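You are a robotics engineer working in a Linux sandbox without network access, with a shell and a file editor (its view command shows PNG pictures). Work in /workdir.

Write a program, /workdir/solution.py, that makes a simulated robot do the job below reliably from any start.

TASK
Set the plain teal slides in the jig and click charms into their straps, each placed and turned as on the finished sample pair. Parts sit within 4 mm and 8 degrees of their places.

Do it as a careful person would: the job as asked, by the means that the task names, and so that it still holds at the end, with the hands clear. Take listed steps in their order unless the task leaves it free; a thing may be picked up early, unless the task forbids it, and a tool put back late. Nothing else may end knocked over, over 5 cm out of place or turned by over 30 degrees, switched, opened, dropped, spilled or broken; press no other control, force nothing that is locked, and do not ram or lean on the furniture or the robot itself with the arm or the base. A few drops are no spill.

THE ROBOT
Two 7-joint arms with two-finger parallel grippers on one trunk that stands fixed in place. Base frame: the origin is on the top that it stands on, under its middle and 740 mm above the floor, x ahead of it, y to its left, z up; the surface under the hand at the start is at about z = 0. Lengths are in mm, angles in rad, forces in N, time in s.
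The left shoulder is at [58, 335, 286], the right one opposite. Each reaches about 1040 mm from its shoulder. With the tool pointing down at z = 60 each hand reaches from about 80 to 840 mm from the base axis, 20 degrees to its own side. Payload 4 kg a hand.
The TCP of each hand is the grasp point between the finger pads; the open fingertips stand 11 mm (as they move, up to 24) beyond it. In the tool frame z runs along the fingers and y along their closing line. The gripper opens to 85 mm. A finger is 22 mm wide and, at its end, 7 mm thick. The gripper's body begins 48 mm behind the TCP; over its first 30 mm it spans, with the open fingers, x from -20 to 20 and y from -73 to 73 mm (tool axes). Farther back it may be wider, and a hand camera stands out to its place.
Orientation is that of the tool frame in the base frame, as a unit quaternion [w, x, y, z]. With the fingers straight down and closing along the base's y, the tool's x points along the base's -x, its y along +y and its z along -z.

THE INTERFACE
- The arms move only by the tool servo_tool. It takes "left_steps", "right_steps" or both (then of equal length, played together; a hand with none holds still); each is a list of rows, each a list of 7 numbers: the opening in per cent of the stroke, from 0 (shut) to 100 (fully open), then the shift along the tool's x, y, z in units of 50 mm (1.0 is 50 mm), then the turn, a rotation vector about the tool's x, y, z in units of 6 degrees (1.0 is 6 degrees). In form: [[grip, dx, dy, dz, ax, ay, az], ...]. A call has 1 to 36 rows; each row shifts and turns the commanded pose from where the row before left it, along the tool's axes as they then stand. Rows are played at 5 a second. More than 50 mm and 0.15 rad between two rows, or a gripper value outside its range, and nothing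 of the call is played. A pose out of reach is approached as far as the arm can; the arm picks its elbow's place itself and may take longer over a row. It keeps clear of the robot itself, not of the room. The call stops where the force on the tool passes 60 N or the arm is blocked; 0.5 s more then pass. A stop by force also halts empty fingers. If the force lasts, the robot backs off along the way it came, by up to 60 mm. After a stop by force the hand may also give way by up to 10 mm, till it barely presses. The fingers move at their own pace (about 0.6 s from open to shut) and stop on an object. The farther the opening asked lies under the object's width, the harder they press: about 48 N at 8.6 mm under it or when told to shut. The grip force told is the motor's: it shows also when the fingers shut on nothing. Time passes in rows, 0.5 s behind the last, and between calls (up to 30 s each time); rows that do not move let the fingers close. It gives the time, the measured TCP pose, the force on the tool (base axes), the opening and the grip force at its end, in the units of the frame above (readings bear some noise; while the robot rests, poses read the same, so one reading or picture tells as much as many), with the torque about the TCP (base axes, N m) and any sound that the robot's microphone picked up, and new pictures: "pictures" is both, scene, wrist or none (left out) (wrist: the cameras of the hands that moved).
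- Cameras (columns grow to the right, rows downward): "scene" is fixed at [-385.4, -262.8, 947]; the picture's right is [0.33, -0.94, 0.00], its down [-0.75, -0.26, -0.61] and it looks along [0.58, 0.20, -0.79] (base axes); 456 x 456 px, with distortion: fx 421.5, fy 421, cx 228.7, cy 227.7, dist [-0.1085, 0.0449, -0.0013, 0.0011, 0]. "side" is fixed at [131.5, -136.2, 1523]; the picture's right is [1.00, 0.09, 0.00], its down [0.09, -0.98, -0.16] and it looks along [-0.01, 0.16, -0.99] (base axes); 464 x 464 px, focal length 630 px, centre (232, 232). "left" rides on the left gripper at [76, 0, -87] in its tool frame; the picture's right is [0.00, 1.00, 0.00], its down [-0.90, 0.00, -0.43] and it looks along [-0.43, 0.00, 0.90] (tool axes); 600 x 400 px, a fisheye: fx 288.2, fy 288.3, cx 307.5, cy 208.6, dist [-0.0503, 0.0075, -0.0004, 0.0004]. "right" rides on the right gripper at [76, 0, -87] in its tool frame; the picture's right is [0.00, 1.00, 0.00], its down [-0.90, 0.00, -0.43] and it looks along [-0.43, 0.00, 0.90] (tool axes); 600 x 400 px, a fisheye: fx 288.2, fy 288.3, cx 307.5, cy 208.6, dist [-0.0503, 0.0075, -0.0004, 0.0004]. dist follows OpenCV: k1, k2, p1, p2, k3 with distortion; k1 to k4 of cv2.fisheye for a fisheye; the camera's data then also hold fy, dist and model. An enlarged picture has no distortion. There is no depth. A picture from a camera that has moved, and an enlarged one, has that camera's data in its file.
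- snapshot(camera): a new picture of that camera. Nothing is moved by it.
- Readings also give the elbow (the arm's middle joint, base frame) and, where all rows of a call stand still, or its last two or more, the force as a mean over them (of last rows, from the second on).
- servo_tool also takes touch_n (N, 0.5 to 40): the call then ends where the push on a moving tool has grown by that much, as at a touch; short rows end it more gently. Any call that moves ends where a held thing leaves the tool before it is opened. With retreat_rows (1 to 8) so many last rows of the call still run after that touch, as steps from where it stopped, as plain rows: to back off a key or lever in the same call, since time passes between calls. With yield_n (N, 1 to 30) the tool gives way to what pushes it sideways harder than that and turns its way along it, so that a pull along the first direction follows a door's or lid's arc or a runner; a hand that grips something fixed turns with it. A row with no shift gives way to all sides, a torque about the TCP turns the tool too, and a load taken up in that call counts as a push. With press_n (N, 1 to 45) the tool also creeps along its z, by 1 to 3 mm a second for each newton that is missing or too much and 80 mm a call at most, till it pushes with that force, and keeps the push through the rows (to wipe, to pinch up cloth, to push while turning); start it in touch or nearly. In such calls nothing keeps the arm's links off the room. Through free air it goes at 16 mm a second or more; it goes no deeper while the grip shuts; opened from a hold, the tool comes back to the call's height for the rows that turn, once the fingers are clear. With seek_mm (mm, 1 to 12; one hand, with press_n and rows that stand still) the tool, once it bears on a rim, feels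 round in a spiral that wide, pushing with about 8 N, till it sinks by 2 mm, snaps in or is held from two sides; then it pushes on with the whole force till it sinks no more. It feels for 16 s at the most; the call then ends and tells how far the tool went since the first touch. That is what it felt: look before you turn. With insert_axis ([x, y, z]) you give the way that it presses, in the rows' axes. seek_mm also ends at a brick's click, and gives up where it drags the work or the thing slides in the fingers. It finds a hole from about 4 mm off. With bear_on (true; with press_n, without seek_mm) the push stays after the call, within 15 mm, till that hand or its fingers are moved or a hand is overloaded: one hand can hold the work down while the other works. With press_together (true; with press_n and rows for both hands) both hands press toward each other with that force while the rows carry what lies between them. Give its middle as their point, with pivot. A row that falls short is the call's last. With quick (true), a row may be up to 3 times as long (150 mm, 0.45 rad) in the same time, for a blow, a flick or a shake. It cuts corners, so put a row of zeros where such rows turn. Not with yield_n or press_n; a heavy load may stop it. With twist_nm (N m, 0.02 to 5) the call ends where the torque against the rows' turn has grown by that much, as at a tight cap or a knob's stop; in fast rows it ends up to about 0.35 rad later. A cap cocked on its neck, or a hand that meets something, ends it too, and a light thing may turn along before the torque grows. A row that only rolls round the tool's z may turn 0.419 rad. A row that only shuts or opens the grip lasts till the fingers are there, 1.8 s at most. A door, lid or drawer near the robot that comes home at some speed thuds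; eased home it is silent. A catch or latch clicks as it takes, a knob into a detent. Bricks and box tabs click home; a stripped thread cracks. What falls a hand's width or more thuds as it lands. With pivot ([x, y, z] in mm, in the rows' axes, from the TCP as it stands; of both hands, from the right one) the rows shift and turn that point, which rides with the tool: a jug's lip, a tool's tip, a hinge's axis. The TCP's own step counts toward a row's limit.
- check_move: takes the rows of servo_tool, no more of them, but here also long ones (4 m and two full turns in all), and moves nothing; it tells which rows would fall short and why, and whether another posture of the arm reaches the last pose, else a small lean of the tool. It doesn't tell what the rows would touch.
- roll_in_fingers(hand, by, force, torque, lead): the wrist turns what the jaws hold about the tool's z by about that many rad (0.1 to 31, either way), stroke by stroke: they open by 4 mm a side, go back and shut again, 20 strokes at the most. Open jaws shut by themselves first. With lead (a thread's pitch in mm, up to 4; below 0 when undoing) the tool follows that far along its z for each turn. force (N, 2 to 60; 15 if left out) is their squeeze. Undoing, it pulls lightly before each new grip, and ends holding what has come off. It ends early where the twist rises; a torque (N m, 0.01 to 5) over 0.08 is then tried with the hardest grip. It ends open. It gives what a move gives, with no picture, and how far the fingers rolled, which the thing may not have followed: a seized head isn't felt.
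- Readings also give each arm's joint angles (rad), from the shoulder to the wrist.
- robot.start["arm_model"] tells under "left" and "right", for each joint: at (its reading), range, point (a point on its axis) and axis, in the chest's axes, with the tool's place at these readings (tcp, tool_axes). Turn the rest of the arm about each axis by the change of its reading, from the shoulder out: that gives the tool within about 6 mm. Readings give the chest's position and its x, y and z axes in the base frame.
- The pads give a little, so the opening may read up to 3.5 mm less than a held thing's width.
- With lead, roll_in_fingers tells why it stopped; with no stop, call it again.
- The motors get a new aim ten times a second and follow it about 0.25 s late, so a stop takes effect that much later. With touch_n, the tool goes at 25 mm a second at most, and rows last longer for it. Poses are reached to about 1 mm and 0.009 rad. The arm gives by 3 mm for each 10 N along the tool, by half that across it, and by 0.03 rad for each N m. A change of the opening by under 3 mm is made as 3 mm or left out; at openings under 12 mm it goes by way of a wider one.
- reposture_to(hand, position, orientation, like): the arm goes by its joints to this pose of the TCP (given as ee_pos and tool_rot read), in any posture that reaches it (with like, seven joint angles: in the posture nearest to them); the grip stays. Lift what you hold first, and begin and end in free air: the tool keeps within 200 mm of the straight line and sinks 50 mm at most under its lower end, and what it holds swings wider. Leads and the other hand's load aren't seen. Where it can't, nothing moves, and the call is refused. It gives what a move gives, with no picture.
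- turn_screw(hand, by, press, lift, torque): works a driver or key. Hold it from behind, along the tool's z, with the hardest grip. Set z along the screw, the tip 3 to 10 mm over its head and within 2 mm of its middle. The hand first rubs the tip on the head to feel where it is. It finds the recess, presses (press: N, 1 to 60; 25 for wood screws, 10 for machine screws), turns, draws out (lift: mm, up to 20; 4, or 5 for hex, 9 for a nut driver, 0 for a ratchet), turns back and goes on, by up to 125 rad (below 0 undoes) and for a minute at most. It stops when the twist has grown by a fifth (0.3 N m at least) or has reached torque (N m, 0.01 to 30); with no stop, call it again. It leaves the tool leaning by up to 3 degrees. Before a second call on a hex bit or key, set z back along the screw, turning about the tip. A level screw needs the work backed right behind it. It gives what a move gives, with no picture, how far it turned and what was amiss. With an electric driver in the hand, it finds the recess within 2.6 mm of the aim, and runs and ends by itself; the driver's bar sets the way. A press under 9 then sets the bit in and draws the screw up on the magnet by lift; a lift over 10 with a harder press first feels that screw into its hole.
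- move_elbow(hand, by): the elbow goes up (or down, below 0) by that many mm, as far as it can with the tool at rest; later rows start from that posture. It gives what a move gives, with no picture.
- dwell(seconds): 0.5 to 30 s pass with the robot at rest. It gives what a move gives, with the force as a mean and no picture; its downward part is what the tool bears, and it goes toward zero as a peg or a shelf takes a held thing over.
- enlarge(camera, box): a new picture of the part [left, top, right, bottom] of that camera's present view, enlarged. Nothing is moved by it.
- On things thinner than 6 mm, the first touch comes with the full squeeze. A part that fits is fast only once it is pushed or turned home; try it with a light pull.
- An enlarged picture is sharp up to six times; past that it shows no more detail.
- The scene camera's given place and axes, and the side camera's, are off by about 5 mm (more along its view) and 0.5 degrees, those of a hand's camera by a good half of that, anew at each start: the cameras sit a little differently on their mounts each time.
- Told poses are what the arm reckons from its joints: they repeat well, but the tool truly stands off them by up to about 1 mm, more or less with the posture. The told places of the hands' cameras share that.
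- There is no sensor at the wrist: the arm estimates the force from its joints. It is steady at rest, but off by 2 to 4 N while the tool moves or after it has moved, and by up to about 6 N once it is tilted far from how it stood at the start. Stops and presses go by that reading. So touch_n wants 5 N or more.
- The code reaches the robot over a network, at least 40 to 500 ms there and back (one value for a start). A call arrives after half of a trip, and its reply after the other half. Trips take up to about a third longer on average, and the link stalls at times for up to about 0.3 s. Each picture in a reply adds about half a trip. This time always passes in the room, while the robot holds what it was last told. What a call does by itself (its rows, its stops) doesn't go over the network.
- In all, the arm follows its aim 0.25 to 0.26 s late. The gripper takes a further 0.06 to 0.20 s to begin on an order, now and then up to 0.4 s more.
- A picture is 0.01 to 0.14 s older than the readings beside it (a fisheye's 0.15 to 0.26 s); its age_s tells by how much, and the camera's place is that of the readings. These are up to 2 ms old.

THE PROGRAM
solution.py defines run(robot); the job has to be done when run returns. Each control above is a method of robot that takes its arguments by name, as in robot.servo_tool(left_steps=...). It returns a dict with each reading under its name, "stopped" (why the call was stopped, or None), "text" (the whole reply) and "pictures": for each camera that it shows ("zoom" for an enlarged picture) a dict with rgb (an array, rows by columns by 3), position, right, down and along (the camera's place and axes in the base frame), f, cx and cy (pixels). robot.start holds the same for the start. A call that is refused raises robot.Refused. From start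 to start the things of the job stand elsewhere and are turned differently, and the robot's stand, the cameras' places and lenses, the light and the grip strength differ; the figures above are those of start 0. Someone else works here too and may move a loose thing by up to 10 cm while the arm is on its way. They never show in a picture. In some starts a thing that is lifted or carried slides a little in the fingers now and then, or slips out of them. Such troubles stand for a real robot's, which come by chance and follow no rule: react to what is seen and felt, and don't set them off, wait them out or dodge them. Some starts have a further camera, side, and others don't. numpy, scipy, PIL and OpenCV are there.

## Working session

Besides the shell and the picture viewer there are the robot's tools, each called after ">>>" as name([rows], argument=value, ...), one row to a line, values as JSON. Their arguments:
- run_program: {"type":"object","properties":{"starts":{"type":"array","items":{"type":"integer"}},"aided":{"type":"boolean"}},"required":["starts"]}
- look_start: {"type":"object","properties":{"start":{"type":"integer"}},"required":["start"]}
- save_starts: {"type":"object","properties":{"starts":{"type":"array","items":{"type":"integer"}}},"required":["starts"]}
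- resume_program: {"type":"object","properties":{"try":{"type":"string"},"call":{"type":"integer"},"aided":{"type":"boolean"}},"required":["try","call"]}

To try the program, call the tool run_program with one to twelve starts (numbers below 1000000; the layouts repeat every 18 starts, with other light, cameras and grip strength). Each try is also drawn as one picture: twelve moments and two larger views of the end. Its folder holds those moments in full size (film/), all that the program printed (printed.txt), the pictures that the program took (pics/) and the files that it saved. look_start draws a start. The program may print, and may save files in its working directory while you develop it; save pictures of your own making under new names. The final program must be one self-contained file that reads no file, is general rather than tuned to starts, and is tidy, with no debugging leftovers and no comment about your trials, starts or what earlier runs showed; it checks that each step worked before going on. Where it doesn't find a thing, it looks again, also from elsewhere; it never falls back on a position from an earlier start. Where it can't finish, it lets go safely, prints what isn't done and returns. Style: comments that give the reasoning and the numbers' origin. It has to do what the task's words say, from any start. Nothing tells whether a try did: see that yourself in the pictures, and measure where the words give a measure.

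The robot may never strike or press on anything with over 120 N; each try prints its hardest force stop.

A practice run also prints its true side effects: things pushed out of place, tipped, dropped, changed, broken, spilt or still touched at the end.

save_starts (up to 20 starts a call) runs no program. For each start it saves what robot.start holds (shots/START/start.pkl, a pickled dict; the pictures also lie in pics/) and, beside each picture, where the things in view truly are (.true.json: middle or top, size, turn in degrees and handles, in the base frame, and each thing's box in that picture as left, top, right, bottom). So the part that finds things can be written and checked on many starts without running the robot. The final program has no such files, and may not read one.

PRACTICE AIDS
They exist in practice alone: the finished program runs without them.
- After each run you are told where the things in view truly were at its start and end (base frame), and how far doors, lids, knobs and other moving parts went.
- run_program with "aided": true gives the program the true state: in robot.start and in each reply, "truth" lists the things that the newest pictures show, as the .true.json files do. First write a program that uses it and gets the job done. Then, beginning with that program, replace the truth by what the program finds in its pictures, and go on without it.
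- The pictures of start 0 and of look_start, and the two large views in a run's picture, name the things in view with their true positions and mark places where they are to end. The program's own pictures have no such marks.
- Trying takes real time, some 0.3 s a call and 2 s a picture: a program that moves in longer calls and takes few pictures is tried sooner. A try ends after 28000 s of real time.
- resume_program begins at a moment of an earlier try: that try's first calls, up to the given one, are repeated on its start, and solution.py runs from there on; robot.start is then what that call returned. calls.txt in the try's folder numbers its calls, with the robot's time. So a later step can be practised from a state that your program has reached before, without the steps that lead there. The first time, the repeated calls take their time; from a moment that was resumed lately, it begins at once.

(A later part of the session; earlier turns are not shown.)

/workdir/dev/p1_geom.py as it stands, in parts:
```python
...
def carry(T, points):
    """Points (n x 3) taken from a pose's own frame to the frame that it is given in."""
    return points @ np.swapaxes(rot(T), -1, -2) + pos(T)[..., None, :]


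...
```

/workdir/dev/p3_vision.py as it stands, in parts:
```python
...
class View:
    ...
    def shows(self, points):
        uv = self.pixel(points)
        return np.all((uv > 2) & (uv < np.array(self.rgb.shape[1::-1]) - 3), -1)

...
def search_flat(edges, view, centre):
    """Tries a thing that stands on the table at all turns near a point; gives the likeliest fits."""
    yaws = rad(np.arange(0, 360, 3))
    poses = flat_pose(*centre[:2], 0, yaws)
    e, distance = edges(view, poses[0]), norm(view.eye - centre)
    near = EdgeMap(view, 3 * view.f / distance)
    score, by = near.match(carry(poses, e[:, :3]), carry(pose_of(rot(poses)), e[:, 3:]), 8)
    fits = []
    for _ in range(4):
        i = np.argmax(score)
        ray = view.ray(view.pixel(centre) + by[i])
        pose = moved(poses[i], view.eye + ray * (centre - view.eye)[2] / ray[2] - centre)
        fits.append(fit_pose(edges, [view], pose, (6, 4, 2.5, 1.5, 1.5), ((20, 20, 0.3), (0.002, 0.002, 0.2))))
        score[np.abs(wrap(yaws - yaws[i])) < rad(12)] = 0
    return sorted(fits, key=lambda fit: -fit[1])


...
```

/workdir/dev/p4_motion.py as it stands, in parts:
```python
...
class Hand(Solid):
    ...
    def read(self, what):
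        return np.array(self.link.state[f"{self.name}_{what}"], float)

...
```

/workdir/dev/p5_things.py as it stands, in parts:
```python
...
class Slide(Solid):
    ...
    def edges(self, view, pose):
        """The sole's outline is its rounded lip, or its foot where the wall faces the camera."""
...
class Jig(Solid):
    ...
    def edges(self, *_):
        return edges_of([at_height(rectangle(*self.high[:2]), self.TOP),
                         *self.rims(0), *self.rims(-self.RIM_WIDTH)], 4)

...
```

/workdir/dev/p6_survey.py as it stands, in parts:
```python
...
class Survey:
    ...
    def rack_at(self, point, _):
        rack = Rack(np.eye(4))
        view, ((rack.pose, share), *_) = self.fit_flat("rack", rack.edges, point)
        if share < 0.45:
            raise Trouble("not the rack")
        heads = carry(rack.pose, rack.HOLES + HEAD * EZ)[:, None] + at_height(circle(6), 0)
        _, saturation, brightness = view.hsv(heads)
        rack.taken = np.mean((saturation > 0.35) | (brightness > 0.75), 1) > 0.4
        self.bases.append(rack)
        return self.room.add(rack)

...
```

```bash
        slide, pocket = self.slides[side], self.jig.pocket(side)
        grips = pose_of(turn(EZ, rad([90, -90])) @ DOWN, (np.mean(STRAP_ENDS), 0, STRAP_TOP - 2))
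        found = [(Hold(0, None, grip, STROKE - SPARE, None), np.array([slide.pose, pocket]) @ grip) for grip in grips]
        holds = self.planner.reachable(found, self.hands)
        if not holds:
            raise Trouble(f"no hand reaches both the {slide.name} and its pocket")
        hand = holds[0].hand
        self.pick_up(holds[0], slide, squeeze=54)     # the foam gives: this presses with about 6 N
        hand.travel(moved(pocket, 28 * EZ) @ inv(hand.grasp))
        self.confirm(hand, slide)
        goal = pocket @ inv(hand.grasp)
        hand.go_straight(moved(goal, 9 * EZ), step=10)
        note("seat short", hand.feel_to(moved(goal, -3 * EZ)))
        self.release(hand)
        self.confirm(hand, slide)
        views = self.survey.look_at_strap(slide)
        slide.pose, share = fit_pose(lambda *_: slide.strap, views, slide.pose, (4, 2.5, 1.5, 1, 0.6), (5, 0.05))
        off = carry(inv(pocket) @ slide.pose, HOLES) - HOLES
        note("seated", off.mean(0), deg(rotvec(rot(inv(pocket) @ slide.pose))), share)
        self.subject = None
        if share < 0.5 or norm(off).max() > 3:      # on the rim, it would stand 5 mm too high
            raise Trouble(f"the {slide.name} is not down in its pocket")
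        self.seated.add(side)
        self.survey.bases.append(slide)

    def insert(self, hand, base, goal):
        """Stands the held charm in a hole of a strap or of the rack."""
        charm, place = hand.load, inv(base.pose) @ goal
        hand.travel(moved(goal, 32 * EZ) @ inv(hand.grasp))
        self.confirm(hand, charm)
        if not self.refit(hand, base, pos(goal), 52, (1.5, 0.005)):
            raise Trouble("the hole is not where it was")
        tool = base.pose @ place @ inv(hand.grasp)
        hand.go_straight(moved(tool, 12 * EZ), step=10)
        short = hand.feel_to(tool)
        note("insert short", short, hand.read("force"))
        if short > PEG - 3:
            raise Trouble(f"the {charm.name} missed its hole")
        self.release(hand)
        charm.pose = moved(base.pose @ place, EZ * self.PROUD * (base is not self.rack))
        self.confirm(hand, charm)
        self.subject = None

    def rack_places(self):
        """Upright poses in the rack's roomiest holes."""
        if not self.rack:
            return []
        holes = carry(self.rack.pose, Rack.HOLES)
        room = self.room.distance(holes + 30 * EZ, (self.rack, *self.hands), 90.0)
        free = self.room.distance(holes + MIDDLE, (self.rack, *self.hands)) > 20
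        best = [i for i in np.argsort(-room) if free[i]][:3]
        return list(pose_of(turn(EZ, np.arange(8) * np.pi / 4)[:, None], holes[best]).reshape(-1, 4, 4))

    def set_down(self, hand):
        """Lays what a hand holds on a free part of the table, in the reach of both arms."""
        thing = hand.load
        skin = carry(thing.pose, thing.skin) - pos(thing.pose)
        spots = grid(np.arange(140, 600, 30), np.arange(-600, 601, 30), [0.0])
        room = self.room.distance(spots, (thing, *self.hands), 200.0) - norm(skin[:, :2]).max()
        cost = norm(spots - pos(thing.pose)) / 400 + norm(spots - (330, 0, 0)) / 300 - np.minimum(room, 75) / 20
        for i in np.argsort(np.where(room > 20, cost, np.inf))[:12]:
            poses = pose_of(turn(EZ, np.arange(8) * np.pi / 4) @ rot(thing.pose), spots[i] - skin[:, 2].min() * EZ)
            tools = poses @ inv(hand.grasp)
            q, swung = hand.postures(moved(tools, 20 * EZ))
            cost_q = np.abs(q - hand.q).sum(1) + 3 * swung + np.where(hand.clearance(moved(tools, 20 * EZ)) > 12, 0, np.inf)
            if np.isfinite(cost_q.min()):
                with suppress(Trouble):
                    hand.travel(moved(tools[np.argmin(cost_q)], 20 * EZ))
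                    break
        hand.feel_to(moved(hand.pose, -EZ * (carry(thing.pose, thing.skin)[:, 2].min() + 1)))
        self.release(hand)
        self.forget(thing)

    def hand_over(self, charm, give, take, meeting):
        self.pick_up(give, charm)
        give.hand.travel(meeting @ inv(give.hand.grasp))
        self.take(take, charm)
        self.release(give.hand)
        give.hand.park()

    def bring(self, socket, charms):
        """Takes one of these charms to the socket, or else a step nearer to it."""
        planner, shape = self.planner, socket.shape
        targets = [(socket.slide, socket.goals), (self.rack, self.rack_places())]

        def best(options):
            return max(options, key=lambda option: option[0].score, default=None)

        for base, goals in targets:
            loose = [c for c in charms if base is not self.rack or not self.in_rack(c)]
            if option := best((hold, c) for c in loose for hold in planner.holds(c, head_grips(shape, 45), [c.pose], goals)[:1]):
                hold, charm = option
                note("plan: direct to", base)
                self.pick_up(hold, charm)
                return self.insert(hold.hand, base, hold.places[1])
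        for (base, goals), charm in product(targets, charms):
            if plan := planner.handover(charm, goals):
                note("plan: handover to", base)
                self.hand_over(charm, *plan)
                return self.insert(plan[1].hand, base, plan[1].places[0])
        if option := best((hold, c) for c in charms for hold in planner.holds(c, [*head_grips(shape), *end_grips()], [c.pose])[:1]):
            note("plan: relocate")
            self.pick_up(*option)
            return self.set_down(option[0].hand)
        raise Trouble(f"the fingers find no room round the {shape.name} charm")

    def in_rack(self, charm):
        return charm.pose[2, 2] > 0.95 and norm(carry(self.rack.pose, Rack.HOLES) - pos(charm.pose)).min() < 4

    def press(self, charm):
        """Pushes a charm home with shut fingertips, by steps, until it snaps."""
        face = carry(charm.pose, (HEAD + EMBLEM) * EZ[None])[0]
        tools = pose_of(turn(EZ, np.arange(12) * np.pi / 6) @ DOWN, face + fingertip(0) * EZ)
        found = [(Hold(0, None, tool, 0, None), tool[None]) for tool in tools]
        hold = max(self.planner.reachable(found, self.hands), key=lambda hold: hold.score - hold.hand.error(hold.pose) / 50)
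        hand, snaps, self.subject = hold.hand, self.link.snaps, charm
        self.survey.make_way(hand)
        hand.set_opening(0)
        hand.travel(moved(hold.pose, 12 * EZ))
        hand.feel_to(moved(hold.pose, -3 * EZ))
        for force in (20, 28, 36, 45):      # push fits take 5 to 45 N
            if self.link.snaps == snaps:
                hand.play(hand.aim[None], rest=5, press_n=force)
                note("press", force, (pos(hand.pose) - pos(hold.pose)).round(1), hand.read("force"), self.link.snaps - snaps)
        # The aim has crept on below the tool, so part of the way back only takes up the slack.
        hand.play(straight(hand.aim, moved(hand.aim, 50 * EZ), 10), rest=1)
        if self.link.snaps == snaps:
            raise Trouble(f"the {charm.name} did not click")
        charm.pose, self.subject = moved(charm.pose, -self.PROUD * EZ), None

    def fill(self, socket):
        for _ in range(6):
            free = [c for c in self.charms if c.shape is socket.shape and not any(c is s.clicked for s in self.sockets)]
            if self.last_seen is not None or not free:
                near, self.last_seen = self.look_again(), None
                self.find_charms(socket.shape, near)
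                continue
            near = [c for c in free if socket.offset(c)[0] < 20]
            if near:
                distance, angle = socket.offset(near[0])
                note("offset", round(distance, 1), round(angle, 1))
                if distance < 3.5 and angle < 5:
                    self.press(near[0])
                    socket.clicked = near[0]
                    return
            self.bring(socket, near or free)
        raise Trouble(f"{socket.name} won't sit right")

    def recover(self):
        """After a mishap: nothing stays in the hands, and nothing is taken for known."""
        for hand in self.hands:
            with suppress(Trouble):
                if hand.load and hand.gap > 2:
                    self.set_down(hand)
            with suppress(Trouble):
                if not hand.parked and hand.clearance(hand.pose[None])[0] < 15:
                    hand.let_go(hand.gap + SPARE)
                    hand.go_straight(hand.pose @ shift(0, 0, -45))
            hand.load = None
        if self.subject:
            self.forget(self.subject)

    def persist(self, step, *arguments):
        for attempt in range(self.ATTEMPTS):
            self.planner.whim = 0.6 * attempt
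            try:
                return step(*arguments)
            except Trouble as trouble:
                print(f"Trying again: {trouble}.")
                self.recover()

    def check(self, side):
        """Looks at a finished slide; returns what is wrong with it."""
        slide, faults = self.slides[side], []
        views = self.survey.look_at_strap(slide)
        for socket in self.sockets:
            if socket.side == side and socket.clicked:
                charm = socket.clicked
                charm.pose, share = fit_pose(charm.edges, views, charm.pose, (2.5, 1.5, 1, 0.6))
                distance, angle = socket.offset(charm)
                note("check", charm, round(distance, 1), round(angle, 1), round(share, 2))
                if share < 0.4 or distance > 4 or angle > 8:
                    faults.append(f"{socket.name} is not as on the sample")
        return faults

    def work(self):
        """Does what can be done, and returns what is left."""
        self.look_round()
        for side in Slide.FEET:
            self.persist(self.seat, side)
        self.last_seen = None
        for socket in self.sockets:
            if socket.side in self.seated:
                note("=====", socket.name)
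                self.persist(self.fill, socket)
        return ([f"the {foot.lower()} slide is not in the jig" for side, foot in Slide.FEET.items() if side not in self.seated]
                + [f"{socket.name} is not clicked in" for socket in self.sockets if not socket.clicked]
                + [fault for side in self.seated for fault in self.check(side)])


def run(robot):
    job = Job(robot)
    try:
        left = job.work()
    except Trouble as trouble:
        left = [f"the job was broken off, as {trouble}"]
    job.recover()
    for hand in job.hands:
        with suppress(Trouble):
            hand.park()
    print("Not done: " + "; ".join(left) + "." if left else "Both slides are finished.")
E
python - <<'E'
s=open('/workdir/dev/p4_motion.py').read()
s=s.replace('''    def park(self):
        """Waits over its own shoulder, high enough for the other arm to pass under it."""
        place = self.arm.shoulder + (400, 0, 330)
        if norm(pos(self.pose) - place) < 20:
            return
''','''    @property
    def parked(self):
        return norm(pos(self.pose) - self.berth) < 20

    def park(self):
        if self.parked:
            return
''')
s=s.replace("np.pi / 4), place)","np.pi / 4), self.berth)").replace("position=place.tolist()","position=self.berth.tolist()")
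s=s.replace('''        self.low, self.high = np.full(3, -1200), np.full(3, 1200)
''','''        self.berth = self.arm.shoulder + (400, 0, 330)      # the other arm can pass under it there
        self.low, self.high = np.full(3, -1200), np.full(3, 1200)
''')
open('/workdir/dev/p4_motion.py','w').write(s)
s=open('/workdir/dev/p5_things.py').read()
s=s.replace('''def rectangle(x, y):''','''MAT = 3.0       # thickness of the mat under the sample pair


def rectangle(x, y):''')
open('/workdir/dev/p5_things.py','w').write(s)
E
cat > dev/d_dev.py <<'E'


# ---- dev only
import pickle, time, traceback, os
np.set_printoptions(precision=1, suppress=True, linewidth=200)
DEV = dict(link=None, n=0, calls=0, t0=time.time(), views=[])
def note(*a):
    print('%4d %5.0f' % (DEV['calls'], DEV['link'].state['clock'] if DEV['link'] else 0), *[getattr(x, 'name', type(x).__name__) if isinstance(x, Solid) else x for x in a], flush=True)
def keep(view, e, pose):
    DEV['views'].append(dict(call=DEV['calls'], rgb=cv2.imencode('.jpg', np.clip(view.rgb, 0, 255).astype(np.uint8), [1, 93])[1], f=view.f, c=view.centre, cam=view.pose, e=e, pose=pose))
_call = Link.call
def call(self, control, **k):
    DEV['link'] = self; DEV['calls'] += 1
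    r = _call(self, control, **k)
    h = [l for l in r['text'].split('\n') if 'heard' in l]
    if r.get('stopped') and 'touch' not in str(r['stopped']) or h: note('  >', control, r.get('stopped'), h)
    return r
Link.call = call
_look = Hand.look
def look(self, point, radius):
    v = _look(self, point, radius); keep(v, None, point); return v
Hand.look = look
_inspect = Hand.inspect
def inspect(self, point, radius, distance, others=()):
    try: v = _inspect(self, point, radius, distance, others)
    except Trouble as t: note('inspect failed', self.name, point, round(radius), t); raise
    if radius > 60: note('inspect', self.name, point, round(radius))
    return v
Hand.inspect = inspect
_search_flat = search_flat
def search_flat(edges, view, centre):
    f = _search_flat(edges, view, centre); note('flat', pos(f[0][0]), deg(yaw_of(f[0][0])).round(1), [round(float(s), 2) for _, s in f]); return f
_run = run
def run(robot):
    try: _run(robot)
    except Exception: traceback.print_exc(); print(traceback.format_exc())
    finally:
        note('real', round(time.time() - DEV['t0']), 'cpu', round(time.process_time()))
        pickle.dump(DEV['views'], open('views.pkl', 'wb'))
E
cat > dev/full.sh <<'E'
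#!/bin/bash
/workdir/dev/mk.sh p1_geom.py p2_parts.py p3_vision.py p4_motion.py p5_things.py p6_survey.py p7_plan.py p8_job.py d_dev.py
E
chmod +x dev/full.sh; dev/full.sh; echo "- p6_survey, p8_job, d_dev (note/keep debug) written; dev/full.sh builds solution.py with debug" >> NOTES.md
cat > /tmp/t4.py <<'E'
exec(open('/workdir/solution.py').read()); import glob
def V(v): return View(v['pic'],v['pose'])
for f in sorted(glob.glob('/workdir/data/log_007*.pkl')):
    d=pickle.load(open(f,'rb')); J=d['J']; print(f[-12:],J)
    S=Survey(Room(),[])
    def use(v): S.look=lambda *a,**k:[V(x) for x in v]
    by=lambda t:[v for v in d['views'] if v['tag'].startswith(t)]
    use(by('jig'))
    try: S.jig_at(J+(8,-8,9),0)
    except Trouble as t: print(t)
    for v in by('plain'):
        use([v]); s=S.slide_at(v['p']+(10,10,0),0); print(v['tag'],s.side,s.finished)
    use(by('samples')); sm=[S.slide_at(J+(265,53*s,30),0) for s in(1,-1)]; print([(s.side,s.finished) for s in sm])
    p=J+(5,-205,14); t=min(by('tile'),key=lambda v:norm(V(v).pixel(p)-(300,250))); use([t])
    try: r=S.rack_at(p,0); print(np.flatnonzero(r.taken))
    except Trouble as t: print(t)
E
python /tmp/t4.py
```

```text
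7_start1.pkl [310. 245.   0.]
   0     0 flat [309.2 245.6  -2.1] 0.0 [0.94, 0.53, 0.24, 0.19]
   0     0 flat [449.8 600.5  -0.5] -2.6 [0.8, 0.37, 0.3, 0.29]
plain teal left-foot slide 1 False
   0     0 flat [312.1 437.6  -0.4] 164.3 [0.78, 0.47, 0.32, 0.31]
plain teal right-foot slide -1 False
   0     0 flat [573.1 191.4   0.2] -0.6 [0.59, 0.43, 0.34, 0.22]
   0     0 flat [573.  300.5   0.1] 0.9 [0.61, 0.5, 0.39, 0.31]
[(-1, np.True_), (1, np.True_)]
   0     0 flat [264.5  41.5  -0. ] -0.0 [0.51, 0.51, 0.19, 0.19]
[0 1]
_start10.pkl [310. -55.   0.]
   0     0 flat [310.6 -55.4  -2.7] 0.1 [0.95, 0.4, 0.22, 0.2]
   0     0 flat [421.4 311.8  -0.6] 97.9 [0.9, 0.28, 0.27, 0.25]
plain teal left-foot slide 1 False
   0     0 flat [223.7 161.7  -0.2] -142.5 [0.79, 0.36, 0.36, 0.33]
plain teal right-foot slide -1 False
   0     0 flat [576.2  -3.1   0.3] -0.7 [0.55, 0.37, 0.37, 0.31]
   0     0 flat [ 575.4 -108.5   -0.1] 0.6 [0.52, 0.35, 0.35, 0.32]
[(1, np.True_), (-1, np.True_)]
   0     0 flat [ 315.7 -260.1   -0. ] -180.0 [0.72, 0.72, 0.25, 0.25]
[2]
_start12.pkl [ 260. -155.    0.]
   0     0 flat [ 258.8 -155.1   -1.9] -0.2 [0.95, 0.53, 0.24, 0.23]
   0     0 flat [295.  174.   -0.2] -0.2 [0.74, 0.31, 0.21, 0.21]
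plain teal left-foot slide 1 False
   0     0 flat [286.2  39.8  -0.4] 173.6 [0.77, 0.37, 0.31, 0.25]
plain teal right-foot slide -1 False
   0     0 flat [ 525.5 -209.5   -0.1] -0.7 [0.51, 0.4, 0.3, 0.29]
   0     0 flat [ 525.9 -101.2   -0.2] 0.4 [0.51, 0.35, 0.28, 0.27]
[(-1, np.True_), (1, np.True_)]
   0     0 flat [ 265.5 -359.6   -0.2] 179.8 [0.6, 0.6, 0.15, 0.12]
[1 2]
_start14.pkl [310. -55.   0.]
   0     0 flat [309.9 -54.2  -2.2] 0.0 [0.95, 0.53, 0.26, 0.24]
   0     0 flat [258.7 350.5  -0.5] 134.9 [0.81, 0.4, 0.34, 0.29]
plain teal left-foot slide 1 False
   0     0 flat [249.2 135.3  -0.6] 8.1 [0.82, 0.42, 0.29, 0.25]
plain teal right-foot slide -1 False
   0     0 flat [577.7  -3.8  -0.1] -0.2 [0.49, 0.39, 0.38, 0.34]
   0     0 flat [ 574.6 -110.9   -0.2] 0.0 [0.48, 0.31, 0.3, 0.26]
[(1, np.True_), (-1, np.True_)]
   0     0 flat [ 364.8 -261.5    0.3] -0.1 [0.46, 0.46, 0.1, 0.1]
[5 6 8 9]
_start15.pkl [260.  -5.   0.]
   0     0 flat [260.3  -5.1  -2.3] -0.0 [0.97, 0.53, 0.21, 0.2]
   0     0 flat [321.8 398.1  -0.3] 39.7 [0.73, 0.34, 0.3, 0.25]
plain teal left-foot slide 1 False
   0     0 flat [205.2 212.8  -0.5] -4.0 [0.78, 0.3, 0.3, 0.28]
plain teal right-foot slide -1 False
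   0     0 flat [525.9  48.2  -0.1] 0.1 [0.6, 0.35, 0.32, 0.31]
   0     0 flat [525.7 -59.8  -0.1] -0.8 [0.53, 0.39, 0.39, 0.28]
[(1, np.True_), (-1, np.True_)]
   0     0 flat [ 314.3 -210.2   -0.2] -0.0 [0.46, 0.46, 0.27, 0.18]
[5 6 8 9]
_start17.pkl [310.  -5.   0.]
   0     0 flat [309.8  -5.7  -1.6] 0.0 [0.94, 0.54, 0.25, 0.24]
   0     0 flat [308.3 412.4  -0.2] -106.9 [0.73, 0.37, 0.28, 0.25]
plain teal left-foot slide 1 False
   0     0 flat [334.8 200.3  -0.5] 16.6 [0.83, 0.41, 0.35, 0.29]
plain teal right-foot slide -1 False
   0     0 flat [576.8  48.3  -0.1] 0.1 [0.56, 0.46, 0.37, 0.31]
   0     0 flat [574.3 -59.6   0.2] -0.7 [0.53, 0.46, 0.41, 0.37]
[(1, np.True_), (-1, np.True_)]
   0     0 flat [ 240.  -183.    -0.1] -90.2 [0.32, 0.31, 0.25, 0.25]
not the rack
7_start7.pkl [310. 245.   0.]
   0     0 flat [310.  245.4  -1.6] 0.2 [0.92, 0.52, 0.28, 0.26]
   0     0 flat [187.9 667.6  -0.7] 52.3 [0.9, 0.43, 0.38, 0.32]
plain teal left-foot slide 1 False
   0     0 flat [248.1 434.9  -0.5] -14.1 [0.82, 0.48, 0.33, 0.32]
plain teal right-foot slide -1 False
   0     0 flat [573.9 191.2   0.4] -0.3 [0.59, 0.48, 0.37, 0.31]
   0     0 flat [573.4 300.3   0.2] 1.2 [0.61, 0.46, 0.37, 0.3]
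[(-1, np.True_), (1, np.True_)]
   0     0 flat [265.2  40.9  -0.3] 0.1 [0.66, 0.65, 0.16, 0.15]
[0 1 9]
7_start9.pkl [310.  45.   0.]
   0     0 flat [310.9  45.1  -1.8] -0.1 [0.96, 0.51, 0.22, 0.2]
   0     0 flat [272.8 443.   -0.5] 25.5 [0.79, 0.33, 0.25, 0.22]
plain teal left-foot slide 1 False
   0     0 flat [272.7 238.9  -0.5] 173.8 [0.79, 0.43, 0.36, 0.31]
plain teal right-foot slide -1 False
   0     0 flat [574.6  99.4  -0.2] 0.3 [0.61, 0.4, 0.36, 0.27]
   0     0 flat [574.7  -8.2  -0.2] -0.6 [0.54, 0.45, 0.38, 0.32]
[(1, np.True_), (-1, np.True_)]
   0     0 flat [ 415.3 -159.5   -0.2] -0.1 [0.48, 0.47, 0.27, 0.25]
[3 4 6 7 8 9]
```

```bash
cd /workdir && python - <<'E'
s=open('dev/p3_vision.py').read()
s=s.replace("((20, 20, 0.3), (0.002, 0.002, 0.2))","((20, 20, 0.01), (1e-4, 1e-4, 0.2))")
open('dev/p3_vision.py','w').write(s)
s=open('dev/p6_survey.py').read()
s=s.replace("if share < 0.45:\n","if share < 0.5 or not view.shows(carry(rack.pose, rack.edges()[:, :3])).all():\n")
open('dev/p6_survey.py','w').write(s)
E
dev/full.sh
```

```text
(no output)
```

>>> run_program(starts=[0])

```text
start 0: the program ran to its end; ended at 5672 s after 2290 calls; force stops 1, the hardest at 64 N; side effects: sample sign was pushed out of place; picture: runs/017_start0/film.png
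truly, at the start (base frame, mm): plain teal left-foot slide middle [387.0, 458.0, 30.0], turned 146.0 degrees; plain teal right-foot slide middle [234.0, 222.0, 30.0], turned -100.0 degrees; star charm middle [66.0, -211.0, 9.0], turned -134.0 degrees; heart charm middle [291.0, -288.0, 8.0], turned -41.0 degrees; fish charm middle [163.0, -286.0, 7.0], turned -37.0 degrees; flower charm middle [457.0, -95.0, 9.0], turned 46.0 degrees; flower charm middle [351.0, -90.0, 9.0], turned -42.0 degrees; star charm middle [247.0, -239.0, 9.0], turned -37.0 degrees; heart charm middle [155.0, -52.0, 11.0], turned -153.0 degrees; fish charm middle [190.0, -90.0, 7.0], turned -72.0 degrees; sample sign middle [584.0, -175.0, 46.0], turned -90.0 degrees; cloud charm middle [415.0, -186.0, 15.0], turned -150.0 degrees; sandal strap middle [485.0, -520.0, 35.0], turned -95.0 degrees; finished left-foot sample middle [575.0, 98.0, 38.0], turned -90.0 degrees; leaf charm middle [365.0, -135.0, 15.0], turned -75.0 degrees; left-foot massage sole middle [315.0, -445.0, 15.0], turned -92.0 degrees
truly, at the end (base frame, mm): plain teal left-foot slide middle [313.0, 99.0, 39.0], turned -90.0 degrees; plain teal right-foot slide middle [313.0, -7.0, 39.0], turned -89.0 degrees; star charm middle [66.0, -211.0, 9.0], turned -134.0 degrees; heart charm middle [327.0, 7.0, 70.0], turned -90.0 degrees; fish charm middle [163.0, -286.0, 7.0], turned -37.0 degrees; flower charm middle [457.0, -95.0, 9.0], turned 46.0 degrees; flower charm middle [363.0, 8.0, 70.0], turned -91.0 degrees; star charm middle [364.0, -21.0, 70.0], turned -19.0 degrees; heart charm middle [155.0, -52.0, 11.0], turned -153.0 degrees; fish charm middle [190.0, -90.0, 7.0], turned -72.0 degrees

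2219  5487 offset 1.1 0.6
2224  5496 press 20 [ 0.9 -0.6 -1.1] [-3.9  4.8 19.3] 0
2225  5498   > servo_tool None ['heard: snap']
2225  5498 press 28 [ 1.   0.1 -2.2] [-5.1  7.  29.6] 1
2226  5500 ===== the fish charm on the right slide
2226  5500 plan: direct to right slide
2226  5500 take fish charm left -0.15 lean 46.0 width 14.2
2230  5511 refit fish charm [-0.   0.3  0.2] [ 1.9 -2.4 -1.9] 0.0 108
Trying again: the fish charm is not where it was.
2236  5526 inspect right [ 543.  -193.7    0. ] 170
2236  5526 plan: handover to right slide
2236  5526 take fish charm left 0.65 lean 18.0 width 6.0
2242  5545 refit fish charm [ 0.4  0.2 -0. ] [-1.3 -5.8 -1.2] 0.0 155
Trying again: the fish charm is not where it was.
2250  5561 inspect right [ 573.1 -169.7    0. ] 170
2250  5561 plan: relocate
2250  5561 take fish charm right 1.01 lean 27.0 width 14.2
2254  5580 refit fish charm [ 0.3  0.1 -0.1] [ 0.4 -0.3 -1.3] 0.0 128
Trying again: the fish charm is not where it was.
2258  5587 inspect right [ 525.6 -152.     0. ] 170
2258  5587 plan: relocate
2258  5587 take fish charm right 1.01 lean 51.0 width 22.9
2261  5604   > servo_tool stopped in row 10 (right hand): the force on the tool passed its limit at 64 N (the readings are from after the stop); the commanded pose is now the measured one []
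Trying again: the right hand did not get there (stopped in row 10 (right hand): the force on the tool passed its limit at 64 N (the readings are from after the stop); the commanded pose is now the measured one).
2265  5610 inspect right [ 525.1 -128.     0. ] 170
2265  5610 plan: relocate
2265  5610 take fish charm right 0.96 lean 17.0 width 17.7
2270  5628 refit fish charm [-0.   0.1  0. ] [ 0.5 -1.1  1.5] 0.0 145
Trying again: the fish charm is not where it was.
2274  5635 inspect right [ 537.4 -139.3    0. ] 170
2274  5635 plan: relocate
2274  5635 take fish charm right 0.52 lean 20.0 width 17.7
2279  5649 refit fish charm [ 0.1 -0.3  0.1] [ 0.1  0.5 -2.8] 0.0 155
Trying again: the fish charm is not where it was.
2287  5664 check heart charm 0.8 0.5 0.97
2287  5664 check flower charm 0.7 0.4 0.98
2287  5664 check star charm 0.9 0.5 0.96
Not done: the left slide is not in the jig; the heart charm on the left slide is not clicked in; the flower charm on the left slide is not clicked in; the star charm on the left slide is not clicked in; the fish charm on the right slide is not clicked in; the fish charm on the left slide is not clicked in.
2290  5672 real 9114 cpu 2343
```

```bash
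cd /workdir && wc -l runs/017_start0/printed.txt && head -110 runs/017_start0/printed.txt | cut -c1-220
```

```text
895 runs/017_start0/printed.txt
  13    23 inspect right [330.   0.   0.] 400
  16    27 inspect right [312.  48.   9.] 196
  16    27 flat [310.4  45.6  -0. ] -0.2 [0.65, 0.41, 0.25, 0.24]
  21    38 inspect left [380. 448.  30.] 141
  21    38 flat [387.7 457.6  -0. ] -123.8 [0.8, 0.44, 0.38, 0.3]
  21    38 slide 1 False [387.7 457.6  -0. ] -123.79503969474116
  24    42 inspect left [232. 216.  30.] 141
  24    42 flat [232.7 221.7  -0. ] -9.4 [0.77, 0.43, 0.33, 0.27]
  24    42 slide -1 False [232.7 221.7  -0. ] -9.371723804266555
  27    47 inspect left [572.  -4.  30.] 141
  27    47 flat [576.5  -7.8   0. ] 0.9 [0.44, 0.38, 0.34, 0.32]
  27    47 slide -1 True [576.5  -7.8   0. ] 0.8683403947127073
  30    51 inspect left [576. 104.  30.] 141
  30    51 flat [573.6  97.2  -0. ] -0.2 [0.58, 0.41, 0.36, 0.33]
  30    51 slide 1 True [573.6  97.2  -0. ] -0.23515988291813286
  33    60 inspect left [ 316. -156.   14.] 164
  33    60 flat [ 314.8 -159.7   -0. ] 180.0 [0.89, 0.89, 0.2, 0.17]
  39    73 identify [591.7 -22.6  67.5] [('heart charm', np.float64(0.3)), ('flower charm', np.float64(0.27)), ('star charm', np.float64(0.24)), ('fish charm', np.float64(0.96))] [588.6 -22.3  62.7] [ 0. -0.  1.]
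  39    73 identify [591.3   7.4  67.5] [('heart charm', np.float64(0.93))] [588.7   7.3  62.7] [-0. -0.  1.]
  39    73 identify [627.7 -22.   67.5] [('heart charm', np.float64(0.23)), ('flower charm', np.float64(0.27)), ('star charm', np.float64(0.99))] [624.5 -22.3  62.8] [-0. -0.  1.]
  39    73 identify [627.3   8.   67.5] [('heart charm', np.float64(0.34)), ('flower charm', np.float64(1.0))] [624.6   7.2  62.8] [-0. -0.  1.]
  45    85 identify [588.5  82.2  67.5] [('heart charm', np.float64(0.3)), ('flower charm', np.float64(0.98))] [588.6  83.5  63.1] [-0. -0.  1.]
  45    85 identify [588.6 112.2  67.5] [('heart charm', np.float64(0.31)), ('flower charm', np.float64(0.27)), ('star charm', np.float64(0.28)), ('fish charm', np.float64(0.99))] [588.7 113.   62.9] [-0. -0.  1.]
  45    85 identify [624.5  82.   67.5] [('heart charm', np.float64(0.96))] [624.6  83.5  62.9] [-0. -0.  1.]
  45    85 identify [624.6 112.   67.5] [('heart charm', np.float64(0.32)), ('flower charm', np.float64(0.27)), ('star charm', np.float64(0.98))] [624.5 113.   62.9] [-0. -0.  1.]
  52   106 identify [ 294. -284.   10.] [('heart charm', np.float64(0.96))] [ 290.8 -288.     6.1] [0.5 0.5 0.7]
  58   117 identify [158. -56.  10.] [('heart charm', np.float64(0.85))] [154.5 -51.5   9. ] [ 0.5 -0.9 -0. ]
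  61   129 inspect failed right [ 322. -564.   12.] 30 the right hand finds no place to look from
  61   129 inspect failed left [ 322. -564.   12.] 30 the left hand finds no place to look from
  67   143 identify [350. -90.  12.] [('flower charm', np.float64(0.97))] [351.8 -89.7   7.6] [-0.  0.  1.]
  70   148 inspect right [ 400 -300    0] 200
  73   153 inspect right [400   0   0] 200
  79   161 identify [412.  78.  12.] [('flower charm', np.float64(0.23)), ('heart charm', np.float64(0.24)), ('star charm', np.float64(0.21)), ('fish charm', np.float64(0.25))] [417.2  87.1  24.2] [-1.   0.2 -0.1]
  85   174 identify [380. -48.  12.] [('flower charm', np.float64(0.24)), ('heart charm', np.float64(0.27)), ('star charm', np.float64(0.24)), ('fish charm', np.float64(0.26))] [384.3 -45.9   0. ] [ 0.3 -0.9  0.1]
  91   190 identify [418.7  11.7  17. ] [('flower charm', np.float64(0.27)), ('heart charm', np.float64(0.35)), ('star charm', np.float64(0.31)), ('fish charm', np.float64(0.38))] [423.5   6.4   8.5] [-1.  -0.1  0. ]
  97   203 identify [ 572. -150.   12.] [('flower charm', np.float64(0.34)), ('heart charm', np.float64(0.32)), ('star charm', np.float64(0.29)), ('fish charm', np.float64(0.34))] [ 559.  -150.1   29.5] [ 1.  -0.  -0.1]
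 100   211 inspect right [ 110 -300    0] 200
 100   211 inspect failed right [  26. -440.   12.] 30 the right hand finds no place to look from
 102   217 inspect failed left [  26. -440.   12.] 30 the left hand finds no place to look from
 102   217 inspect failed right [  16. -416.   12.] 30 the right hand finds no place to look from
 102   217 inspect failed left [  16. -416.   12.] 30 the left hand finds no place to look from
 102   217 inspect failed right [-136. -262.   12.] 30 the right hand finds no place to look from
 102   217 inspect failed left [-136. -262.   12.] 30 the left hand finds no place to look from
 108   241 identify [ 568. -182.   12.] [('flower charm', np.float64(0.32)), ('heart charm', np.float64(0.36)), ('star charm', np.float64(0.34)), ('fish charm', np.float64(0.38))] [ 557.4 -187.     2. ] [ 1.  -0.1  0.2]
 114   255 identify [407.8 -37.6  17. ] [('flower charm', np.float64(0.28)), ('heart charm', np.float64(0.35)), ('star charm', np.float64(0.31)), ('fish charm', np.float64(0.32))] [399.9 -38.   10.1] [ 0.5 -0.7  0.5]
 114   255 inspect failed right [ 456. -660.   12.] 30 the right hand finds no place to look from
 117   270 inspect failed left [ 456. -660.   12.] 30 the left hand finds no place to look from
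 123   282 identify [ 564. -122.   12.] [('flower charm', np.float64(0.2)), ('heart charm', np.float64(0.32)), ('star charm', np.float64(0.3)), ('fish charm', np.float64(0.31))] [ 556.1 -118.8   19.6] [ 1.   0.  -0.1]
 132   302 identify [418.7 112.5  17. ] [('flower charm', np.float64(0.27)), ('heart charm', np.float64(0.44)), ('star charm', np.float64(0.27)), ('fish charm', np.float64(0.4))] [421.8 120.8   5.8] [1. 0. 0.]
 138   313 identify [205.4  18.   17. ] [('flower charm', np.float64(0.24)), ('heart charm', np.float64(0.29)), ('star charm', np.float64(0.23)), ('fish charm', np.float64(0.26))] [214.5  13.9  17.6] [-0.4  0.9  0.3]
 140   323 inspect failed right [ 308. -530.   12.] 30 the right hand finds no place to look from
 140   323 inspect failed left [ 308. -530.   12.] 30 the left hand finds no place to look from
 143   334 inspect left [110   0   0] 200
 143   334 inspect failed left [-100.   62.   12.] 30 the left hand finds no place to look from
 145   343 inspect failed right [-100.   62.   12.] 30 the right hand finds no place to look from
 151   355 identify [ 426. -218.   12.] [('flower charm', np.float64(0.24)), ('heart charm', np.float64(0.29)), ('star charm', np.float64(0.26)), ('fish charm', np.float64(0.27))] [ 432.1 -206.7   10.1] [-0.  -0.8  0.5]
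 159   373 identify [413.1 122.   17. ] [('flower charm', np.float64(0.24)), ('heart charm', np.float64(0.27)), ('star charm', np.float64(0.26)), ('fish charm', np.float64(0.3))] [406.6 121.2  19.6] [0.8 0.6 0. ]
 165   384 identify [411.1  21.1  17. ] [('flower charm', np.float64(0.22)), ('heart charm', np.float64(0.31)), ('star charm', np.float64(0.23)), ('fish charm', np.float64(0.23))] [406.3  19.3  10. ] [0.7 0.7 0. ]
 171   400 inspect right [ 690 -300    0] 200
 177   408 identify [ 536. -160.   12.] [('flower charm', np.float64(0.34)), ('heart charm', np.float64(0.39)), ('star charm', np.float64(0.34)), ('fish charm', np.float64(0.41))] [ 539.2 -158.    11.5] [-1.  -0.   0.3]
 183   421 identify [ 540. -186.   12.] [('flower charm', np.float64(0.4)), ('heart charm', np.float64(0.41)), ('star charm', np.float64(0.38)), ('fish charm', np.float64(0.5))] [ 543.  -193.7   21.3] [-1.  -0.1  0.3]
 191   438 identify [ 600. -110.   12.] [('flower charm', np.float64(0.22)), ('heart charm', np.float64(0.27)), ('star charm', np.float64(0.27)), ('fish charm', np.float64(0.3))] [ 614.4 -110.1   23.3] [-1.  -0.2 -0.1]
 197   451 identify [329.4 144.7  17. ] [('flower charm', np.float64(0.28)), ('heart charm', np.float64(0.3)), ('star charm', np.float64(0.31)), ('fish charm', np.float64(0.32))] [333.8 147.8  32.2] [ 0.1 -1.  -0.1]
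 203   463 identify [195.  111.1  17. ] [('flower charm', np.float64(0.25)), ('heart charm', np.float64(0.37)), ('star charm', np.float64(0.27)), ('fish charm', np.float64(0.38))] [197.3 100.9  -0.5] [-1.  -0.   0.1]
 209   480 identify [ 614. -100.   12.] [('flower charm', np.float64(0.27)), ('heart charm', np.float64(0.35)), ('star charm', np.float64(0.27)), ('fish charm', np.float64(0.28))] [614.  -95.3  17. ] [ 1.  -0.  -0.3]
 215   493 identify [ 538. -136.   12.] [('flower charm', np.float64(0.3)), ('heart charm', np.float64(0.4)), ('star charm', np.float64(0.33)), ('fish charm', np.float64(0.4))] [ 537.4 -139.3   19.7] [-1.  -0.   0.3]
 221   506 identify [217.2 133.8  17. ] [('flower charm', np.float64(0.23)), ('heart charm', np.float64(0.29)), ('star charm', np.float64(0.22)), ('fish charm', np.float64(0.25))] [221.4 125.2  15. ] [-0.4  0.9  0.1]
 221   506 inspect failed right [-200.  -90.   12.] 30 the right hand finds no place to look from
 223   518 inspect failed left [-200.  -90.   12.] 30 the left hand finds no place to look from
 229   530 identify [368.4 145.9  17. ] [('flower charm', np.float64(0.25)), ('heart charm', np.float64(0.34)), ('star charm', np.float64(0.25)), ('fish charm', np.float64(0.28))] [358.3 139.   15.9] [0. 1. 0.]
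 235   540 identify [398. 138.  17.] [('flower charm', np.float64(0.16)), ('heart charm', np.float64(0.26)), ('star charm', np.float64(0.29)), ('fish charm', np.float64(0.29))] [395.1 133.7   8.7] [ 0.5 -0.2  0.8]
 238   547 inspect left [690   0   0] 200
 246   562 identify [ 518. -124.   12.] [('flower charm', np.float64(0.43)), ('heart charm', np.float64(0.44)), ('star charm', np.float64(0.42)), ('fish charm', np.float64(0.47))] [ 525.1 -128.    32.6] [-1.  -0.   0.3]
 252   573 identify [ 522. -164.   12.] [('flower charm', np.float64(0.27)), ('heart charm', np.float64(0.34)), ('star charm', np.float64(0.33)), ('fish charm', np.float64(0.32))] [ 518.9 -169.6   -1.5] [-1.  -0.1 -0.1]
 258   585 identify [ 352. -218.   12.] [('flower charm', np.float64(0.29)), ('heart charm', np.float64(0.37)), ('star charm', np.float64(0.33)), ('fish charm', np.float64(0.33))] [ 355.9 -224.9   30.3] [-0.  1.  0.]
 264   597 identify [342.7 143.9  17. ] [('flower charm', np.float64(0.27)), ('heart charm', np.float64(0.31)), ('star charm', np.float64(0.27)), ('fish charm', np.float64(0.27))] [338.  139.4  21.2] [-0.1  1.  -0.3]
 270   608 identify [243.8  33.2  17. ] [('flower charm', np.float64(0.26)), ('heart charm', np.float64(0.21)), ('star charm', np.float64(0.23)), ('fish charm', np.float64(0.24))] [249.3  36.   34.8] [-0.  -1.   0.1]
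 276   618 identify [316. 148.  12.] [('flower charm', np.float64(0.21)), ('heart charm', np.float64(0.29)), ('star charm', np.float64(0.25)), ('fish charm', np.float64(0.26))] [309.9 146.2   4.1] [ 0.1 -1.   0.1]
 282   628 identify [300.  52.  12.] [('flower charm', np.float64(0.19)), ('heart charm', np.float64(0.27)), ('star charm', np.float64(0.26)), ('fish charm', np.float64(0.26))] [301.   64.4  30.8] [-0.2 -1.   0. ]
 288   640 identify [422.4  -1.8  17. ] [('flower charm', np.float64(0.29)), ('heart charm', np.float64(0.32)), ('star charm', np.float64(0.29)), ('fish charm', np.float64(0.36))] [423.    5.2  11. ] [-1.  -0.1  0. ]
 294   654 identify [ 520. -152.   12.] [('flower charm', np.float64(0.33)), ('heart charm', np.float64(0.35)), ('star charm', np.float64(0.33)), ('fish charm', np.float64(0.44))] [ 525.6 -152.    26.7] [-1.  -0.1  0.2]
 300   666 identify [197.   89.4  17. ] [('flower charm', np.float64(0.32)), ('heart charm', np.float64(0.39)), ('star charm', np.float64(0.33)), ('fish charm', np.float64(0.41))] [197.5  89.5   1.6] [-1.   0.   0.1]
 306   678 identify [358. 152.  12.] [('flower charm', np.float64(0.19)), ('heart charm', np.float64(0.14)), ('star charm', np.float64(0.26)), ('fish charm', np.float64(0.25))] [351.2 153.   -3.1] [-0.8  0.   0.6]
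 312   689 identify [277.8  60.6  17. ] [('flower charm', np.float64(0.25)), ('heart charm', np.float64(0.28)), ('star charm', np.float64(0.25)), ('fish charm', np.float64(0.25))] [282.7  67.6  33.7] [-0.  -0.9  0.3]
 318   702 identify [ 558. -192.   12.] [('flower charm', np.float64(0.24)), ('heart charm', np.float64(0.25)), ('star charm', np.float64(0.25)), ('fish charm', np.float64(0.28))] [ 546.5 -194.5   13.2] [ 0.8  0.  -0.6]
 324   718 identify [228. 140.  12.] [('flower charm', np.float64(0.19)), ('heart charm', np.float64(0.24)), ('star charm', np.float64(0.22)), ('fish charm', np.float64(0.22))] [225.1 137.4  43.3] [-0.2  1.  -0.1]
 330   730 identify [268.  36.  12.] [('flower charm', np.float64(0.22)), ('heart charm', np.float64(0.22)), ('star charm', np.float64(0.23)), ('fish charm', np.float64(0.24))] [262.5  36.1  14.6] [-0.  -0.9  0.4]
 333   740 inspect right [ 400 -600    0] 200
 333   740 inspect failed right [ 226. -564.   12.] 30 the right hand finds no place to look from
 336   750 inspect failed left [ 226. -564.   12.] 30 the left hand finds no place to look from
 336   750 inspect failed right [ 578. -746.   12.] 30 the right hand finds no place to look from
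 336   750 inspect failed left [ 578. -746.   12.] 30 the left hand finds no place to look from
 336   750 inspect failed right [ 572. -778.   12.] 30 the right hand finds no place to look from
 336   750 inspect failed left [ 572. -778.   12.] 30 the left hand finds no place to look from
 336   750 inspect failed right [ 584. -792.   12.] 30 the right hand finds no place to look from
 336   750 inspect failed left [ 584. -792.   12.] 30 the left hand finds no place to look from
 343   775 identify [ 424. -380.   12.] [('flower charm', np.float64(0.21)), ('heart charm', np.float64(0.24)), ('star charm', np.float64(0.2)), ('fish charm', np.float64(0.23))] [ 417.3 -400.     4.7] [ 0.2  0.3 -0.9]
 343   775 inspect failed right [ 566. -728.   12.] 30 the right hand finds no place to look from
 345   787 inspect failed left [ 566. -728.   12.] 30 the left hand finds no place to look from
 345   787 inspect failed right [ 584. -758.   12.] 30 the right hand finds no place to look from
 345   787 inspect failed left [ 584. -758.   12.] 30 the left hand finds no place to look from
 345   787 inspect failed right [ 540. -694.   12.] 30 the right hand finds no place to look from
 345   787 inspect failed left [ 540. -694.   12.] 30 the left hand finds no place to look from
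 345   787 inspect failed right [ 600. -778.   12.] 30 the right hand finds no place to look from
 345   787 inspect failed left [ 600. -778.   12.] 30 the left hand finds no place to look from
 345   787 inspect failed right [ 562. -674.   12.] 30 the right hand finds no place to look from
 345   787 inspect failed left [ 562. -674.   12.] 30 the left hand finds no place to look from
 345   787 inspect failed right [ 540. -650.   12.] 30 the right hand finds no place to look from
 345   787 inspect failed left [ 540. -650.   12.] 30 the left hand finds no place to look from
 345   787 inspect failed right [ 572. -624.   12.] 30 the right hand finds no place to look from
```

View /workdir/runs/017_start0/film.png

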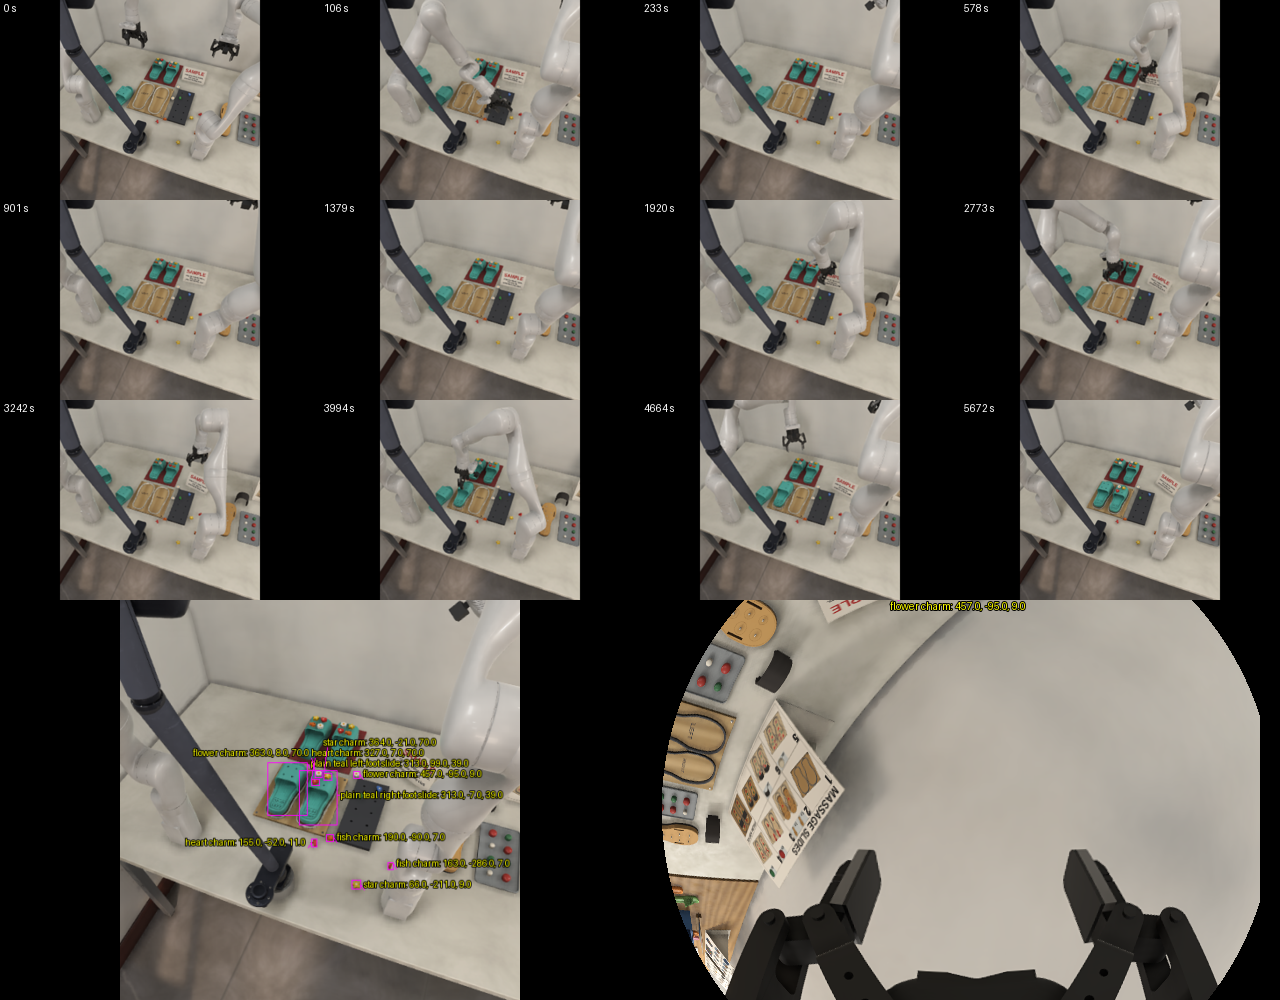

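```bash
cd /workdir && grep -vE "inspect failed|identify.*np.float64\(0\.[0-5]" runs/017_start0/printed.txt | sed -n '18,200p' | grep -v " inspect " | cut -c1-200 | head -90
```

```text
  39    73 identify [591.3   7.4  67.5] [('heart charm', np.float64(0.93))] [588.7   7.3  62.7] [-0. -0.  1.]
  45    85 identify [624.5  82.   67.5] [('heart charm', np.float64(0.96))] [624.6  83.5  62.9] [-0. -0.  1.]
  52   106 identify [ 294. -284.   10.] [('heart charm', np.float64(0.96))] [ 290.8 -288.     6.1] [0.5 0.5 0.7]
  58   117 identify [158. -56.  10.] [('heart charm', np.float64(0.85))] [154.5 -51.5   9. ] [ 0.5 -0.9 -0. ]
  67   143 identify [350. -90.  12.] [('flower charm', np.float64(0.97))] [351.8 -89.7   7.6] [-0.  0.  1.]
1471  3900 identify [  66. -212.   10.] [('star charm', np.float64(0.99))] [  66.7 -209.8    7.7] [-0. -0.  1.]
1477  3908 identify [ 246. -240.   10.] [('star charm', np.float64(1.0))] [ 247.  -239.6    8. ] [-0.  0.  1.]
1477  3908 take left slide left -0.43 lean 0.0 width 78.0
1481  3917 refit left slide [-0.3  0.1 -0.4] [-0.5 -0.4  0.1] 0.89 173
1484  3924 shut 0.3876129673727229 55.8
1489  3934 refit left slide [-0.8 -2.5 -0.7] [-0.8 -1.7  0.8] 0.38 145
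1491  3939 seat short 1.8501297955704792
1494  3942 refit left slide [ 3.3  0.5 -0.5] [ 0.2 -0.2 -1.1] 0.9 174
1500  3952 seated [ 2.4  0.4 -1. ] [-1.4 -0.2 -1. ] 0.796875
Trying again: the left slide is not down in its pocket.
1500  3952 take left slide right -0.52 lean 1.0 width 78.0
1507  3971 refit left slide [0.1 1.3 0.5] [ 0.2 -0.1 -0.1] 0.88 182
1510  3978 shut 0.6694514651673135 55.8
1514  3982 refit left slide [ 1.8  1.5 -0.8] [ 1.1 -3.2 -1.3] 0.33 158
Trying again: the left slide is not where it was.
1515  3989   > servo_tool stopped in row 14 (right hand): the force on the tool changed by as much as was asked; the commanded pose now lies on the row's line, as far along as the tool got []
1544  4040 flat [618.  149.4   0. ] 90.1 [0.2, 0.17, 0.15, 0.13]
1554  4063 flat [293.9 280.6   0. ] -83.3 [0.21, 0.17, 0.16, 0.12]
1563  4083 flat [638.  144.3  -0. ] -124.7 [0.23, 0.21, 0.19, 0.18]
1605  4175 flat [337.9 187.3   0. ] -37.8 [0.33, 0.29, 0.25, 0.24]
1608  4180 flat [471.1 125.6  -0. ] -175.6 [0.36, 0.33, 0.32, 0.31]
1611  4186 flat [666.8 131.9   0. ] -144.3 [0.28, 0.27, 0.26, 0.23]
1614  4192 flat [283.3 281.1  -0. ] -72.0 [0.2, 0.19, 0.18, 0.09]
1630  4222 flat [625.7 -73.5  -0. ] 73.7 [0.24, 0.22, 0.18, 0.14]
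Trying again: no slide is to be seen.
1706  4380 flat [446.8 125.1   0. ] -7.7 [0.33, 0.33, 0.29, 0.25]
1712  4390 flat [553.  152.4  -0. ] -58.8 [0.24, 0.22, 0.22, 0.19]
1750  4475 flat [556.  127.6   0. ] -178.7 [0.33, 0.31, 0.28, 0.23]
1756  4486 flat [556.8 127.1   0. ] -178.4 [0.35, 0.27, 0.24, 0.22]
1796  4580 flat [616.4 -71.3  -0. ] 97.8 [0.26, 0.22, 0.21, 0.2]
Trying again: no slide is to be seen.
1842  4678 flat [280.1 280.7  -0. ] -67.7 [0.2, 0.19, 0.17, 0.15]
1855  4702 flat [571.  136.1  -0. ] -56.8 [0.28, 0.26, 0.25, 0.25]
1896  4794 flat [354.8 182.9   0. ] 148.7 [0.33, 0.29, 0.28, 0.25]
1902  4804 flat [555.8 128.   -0. ] -179.2 [0.32, 0.3, 0.25, 0.24]
1905  4810 flat [538.1 165.9  -0. ] -90.0 [0.27, 0.26, 0.24, 0.24]
1920  4842 flat [625.5 -73.4  -0. ] 73.5 [0.26, 0.23, 0.22, 0.2]
```

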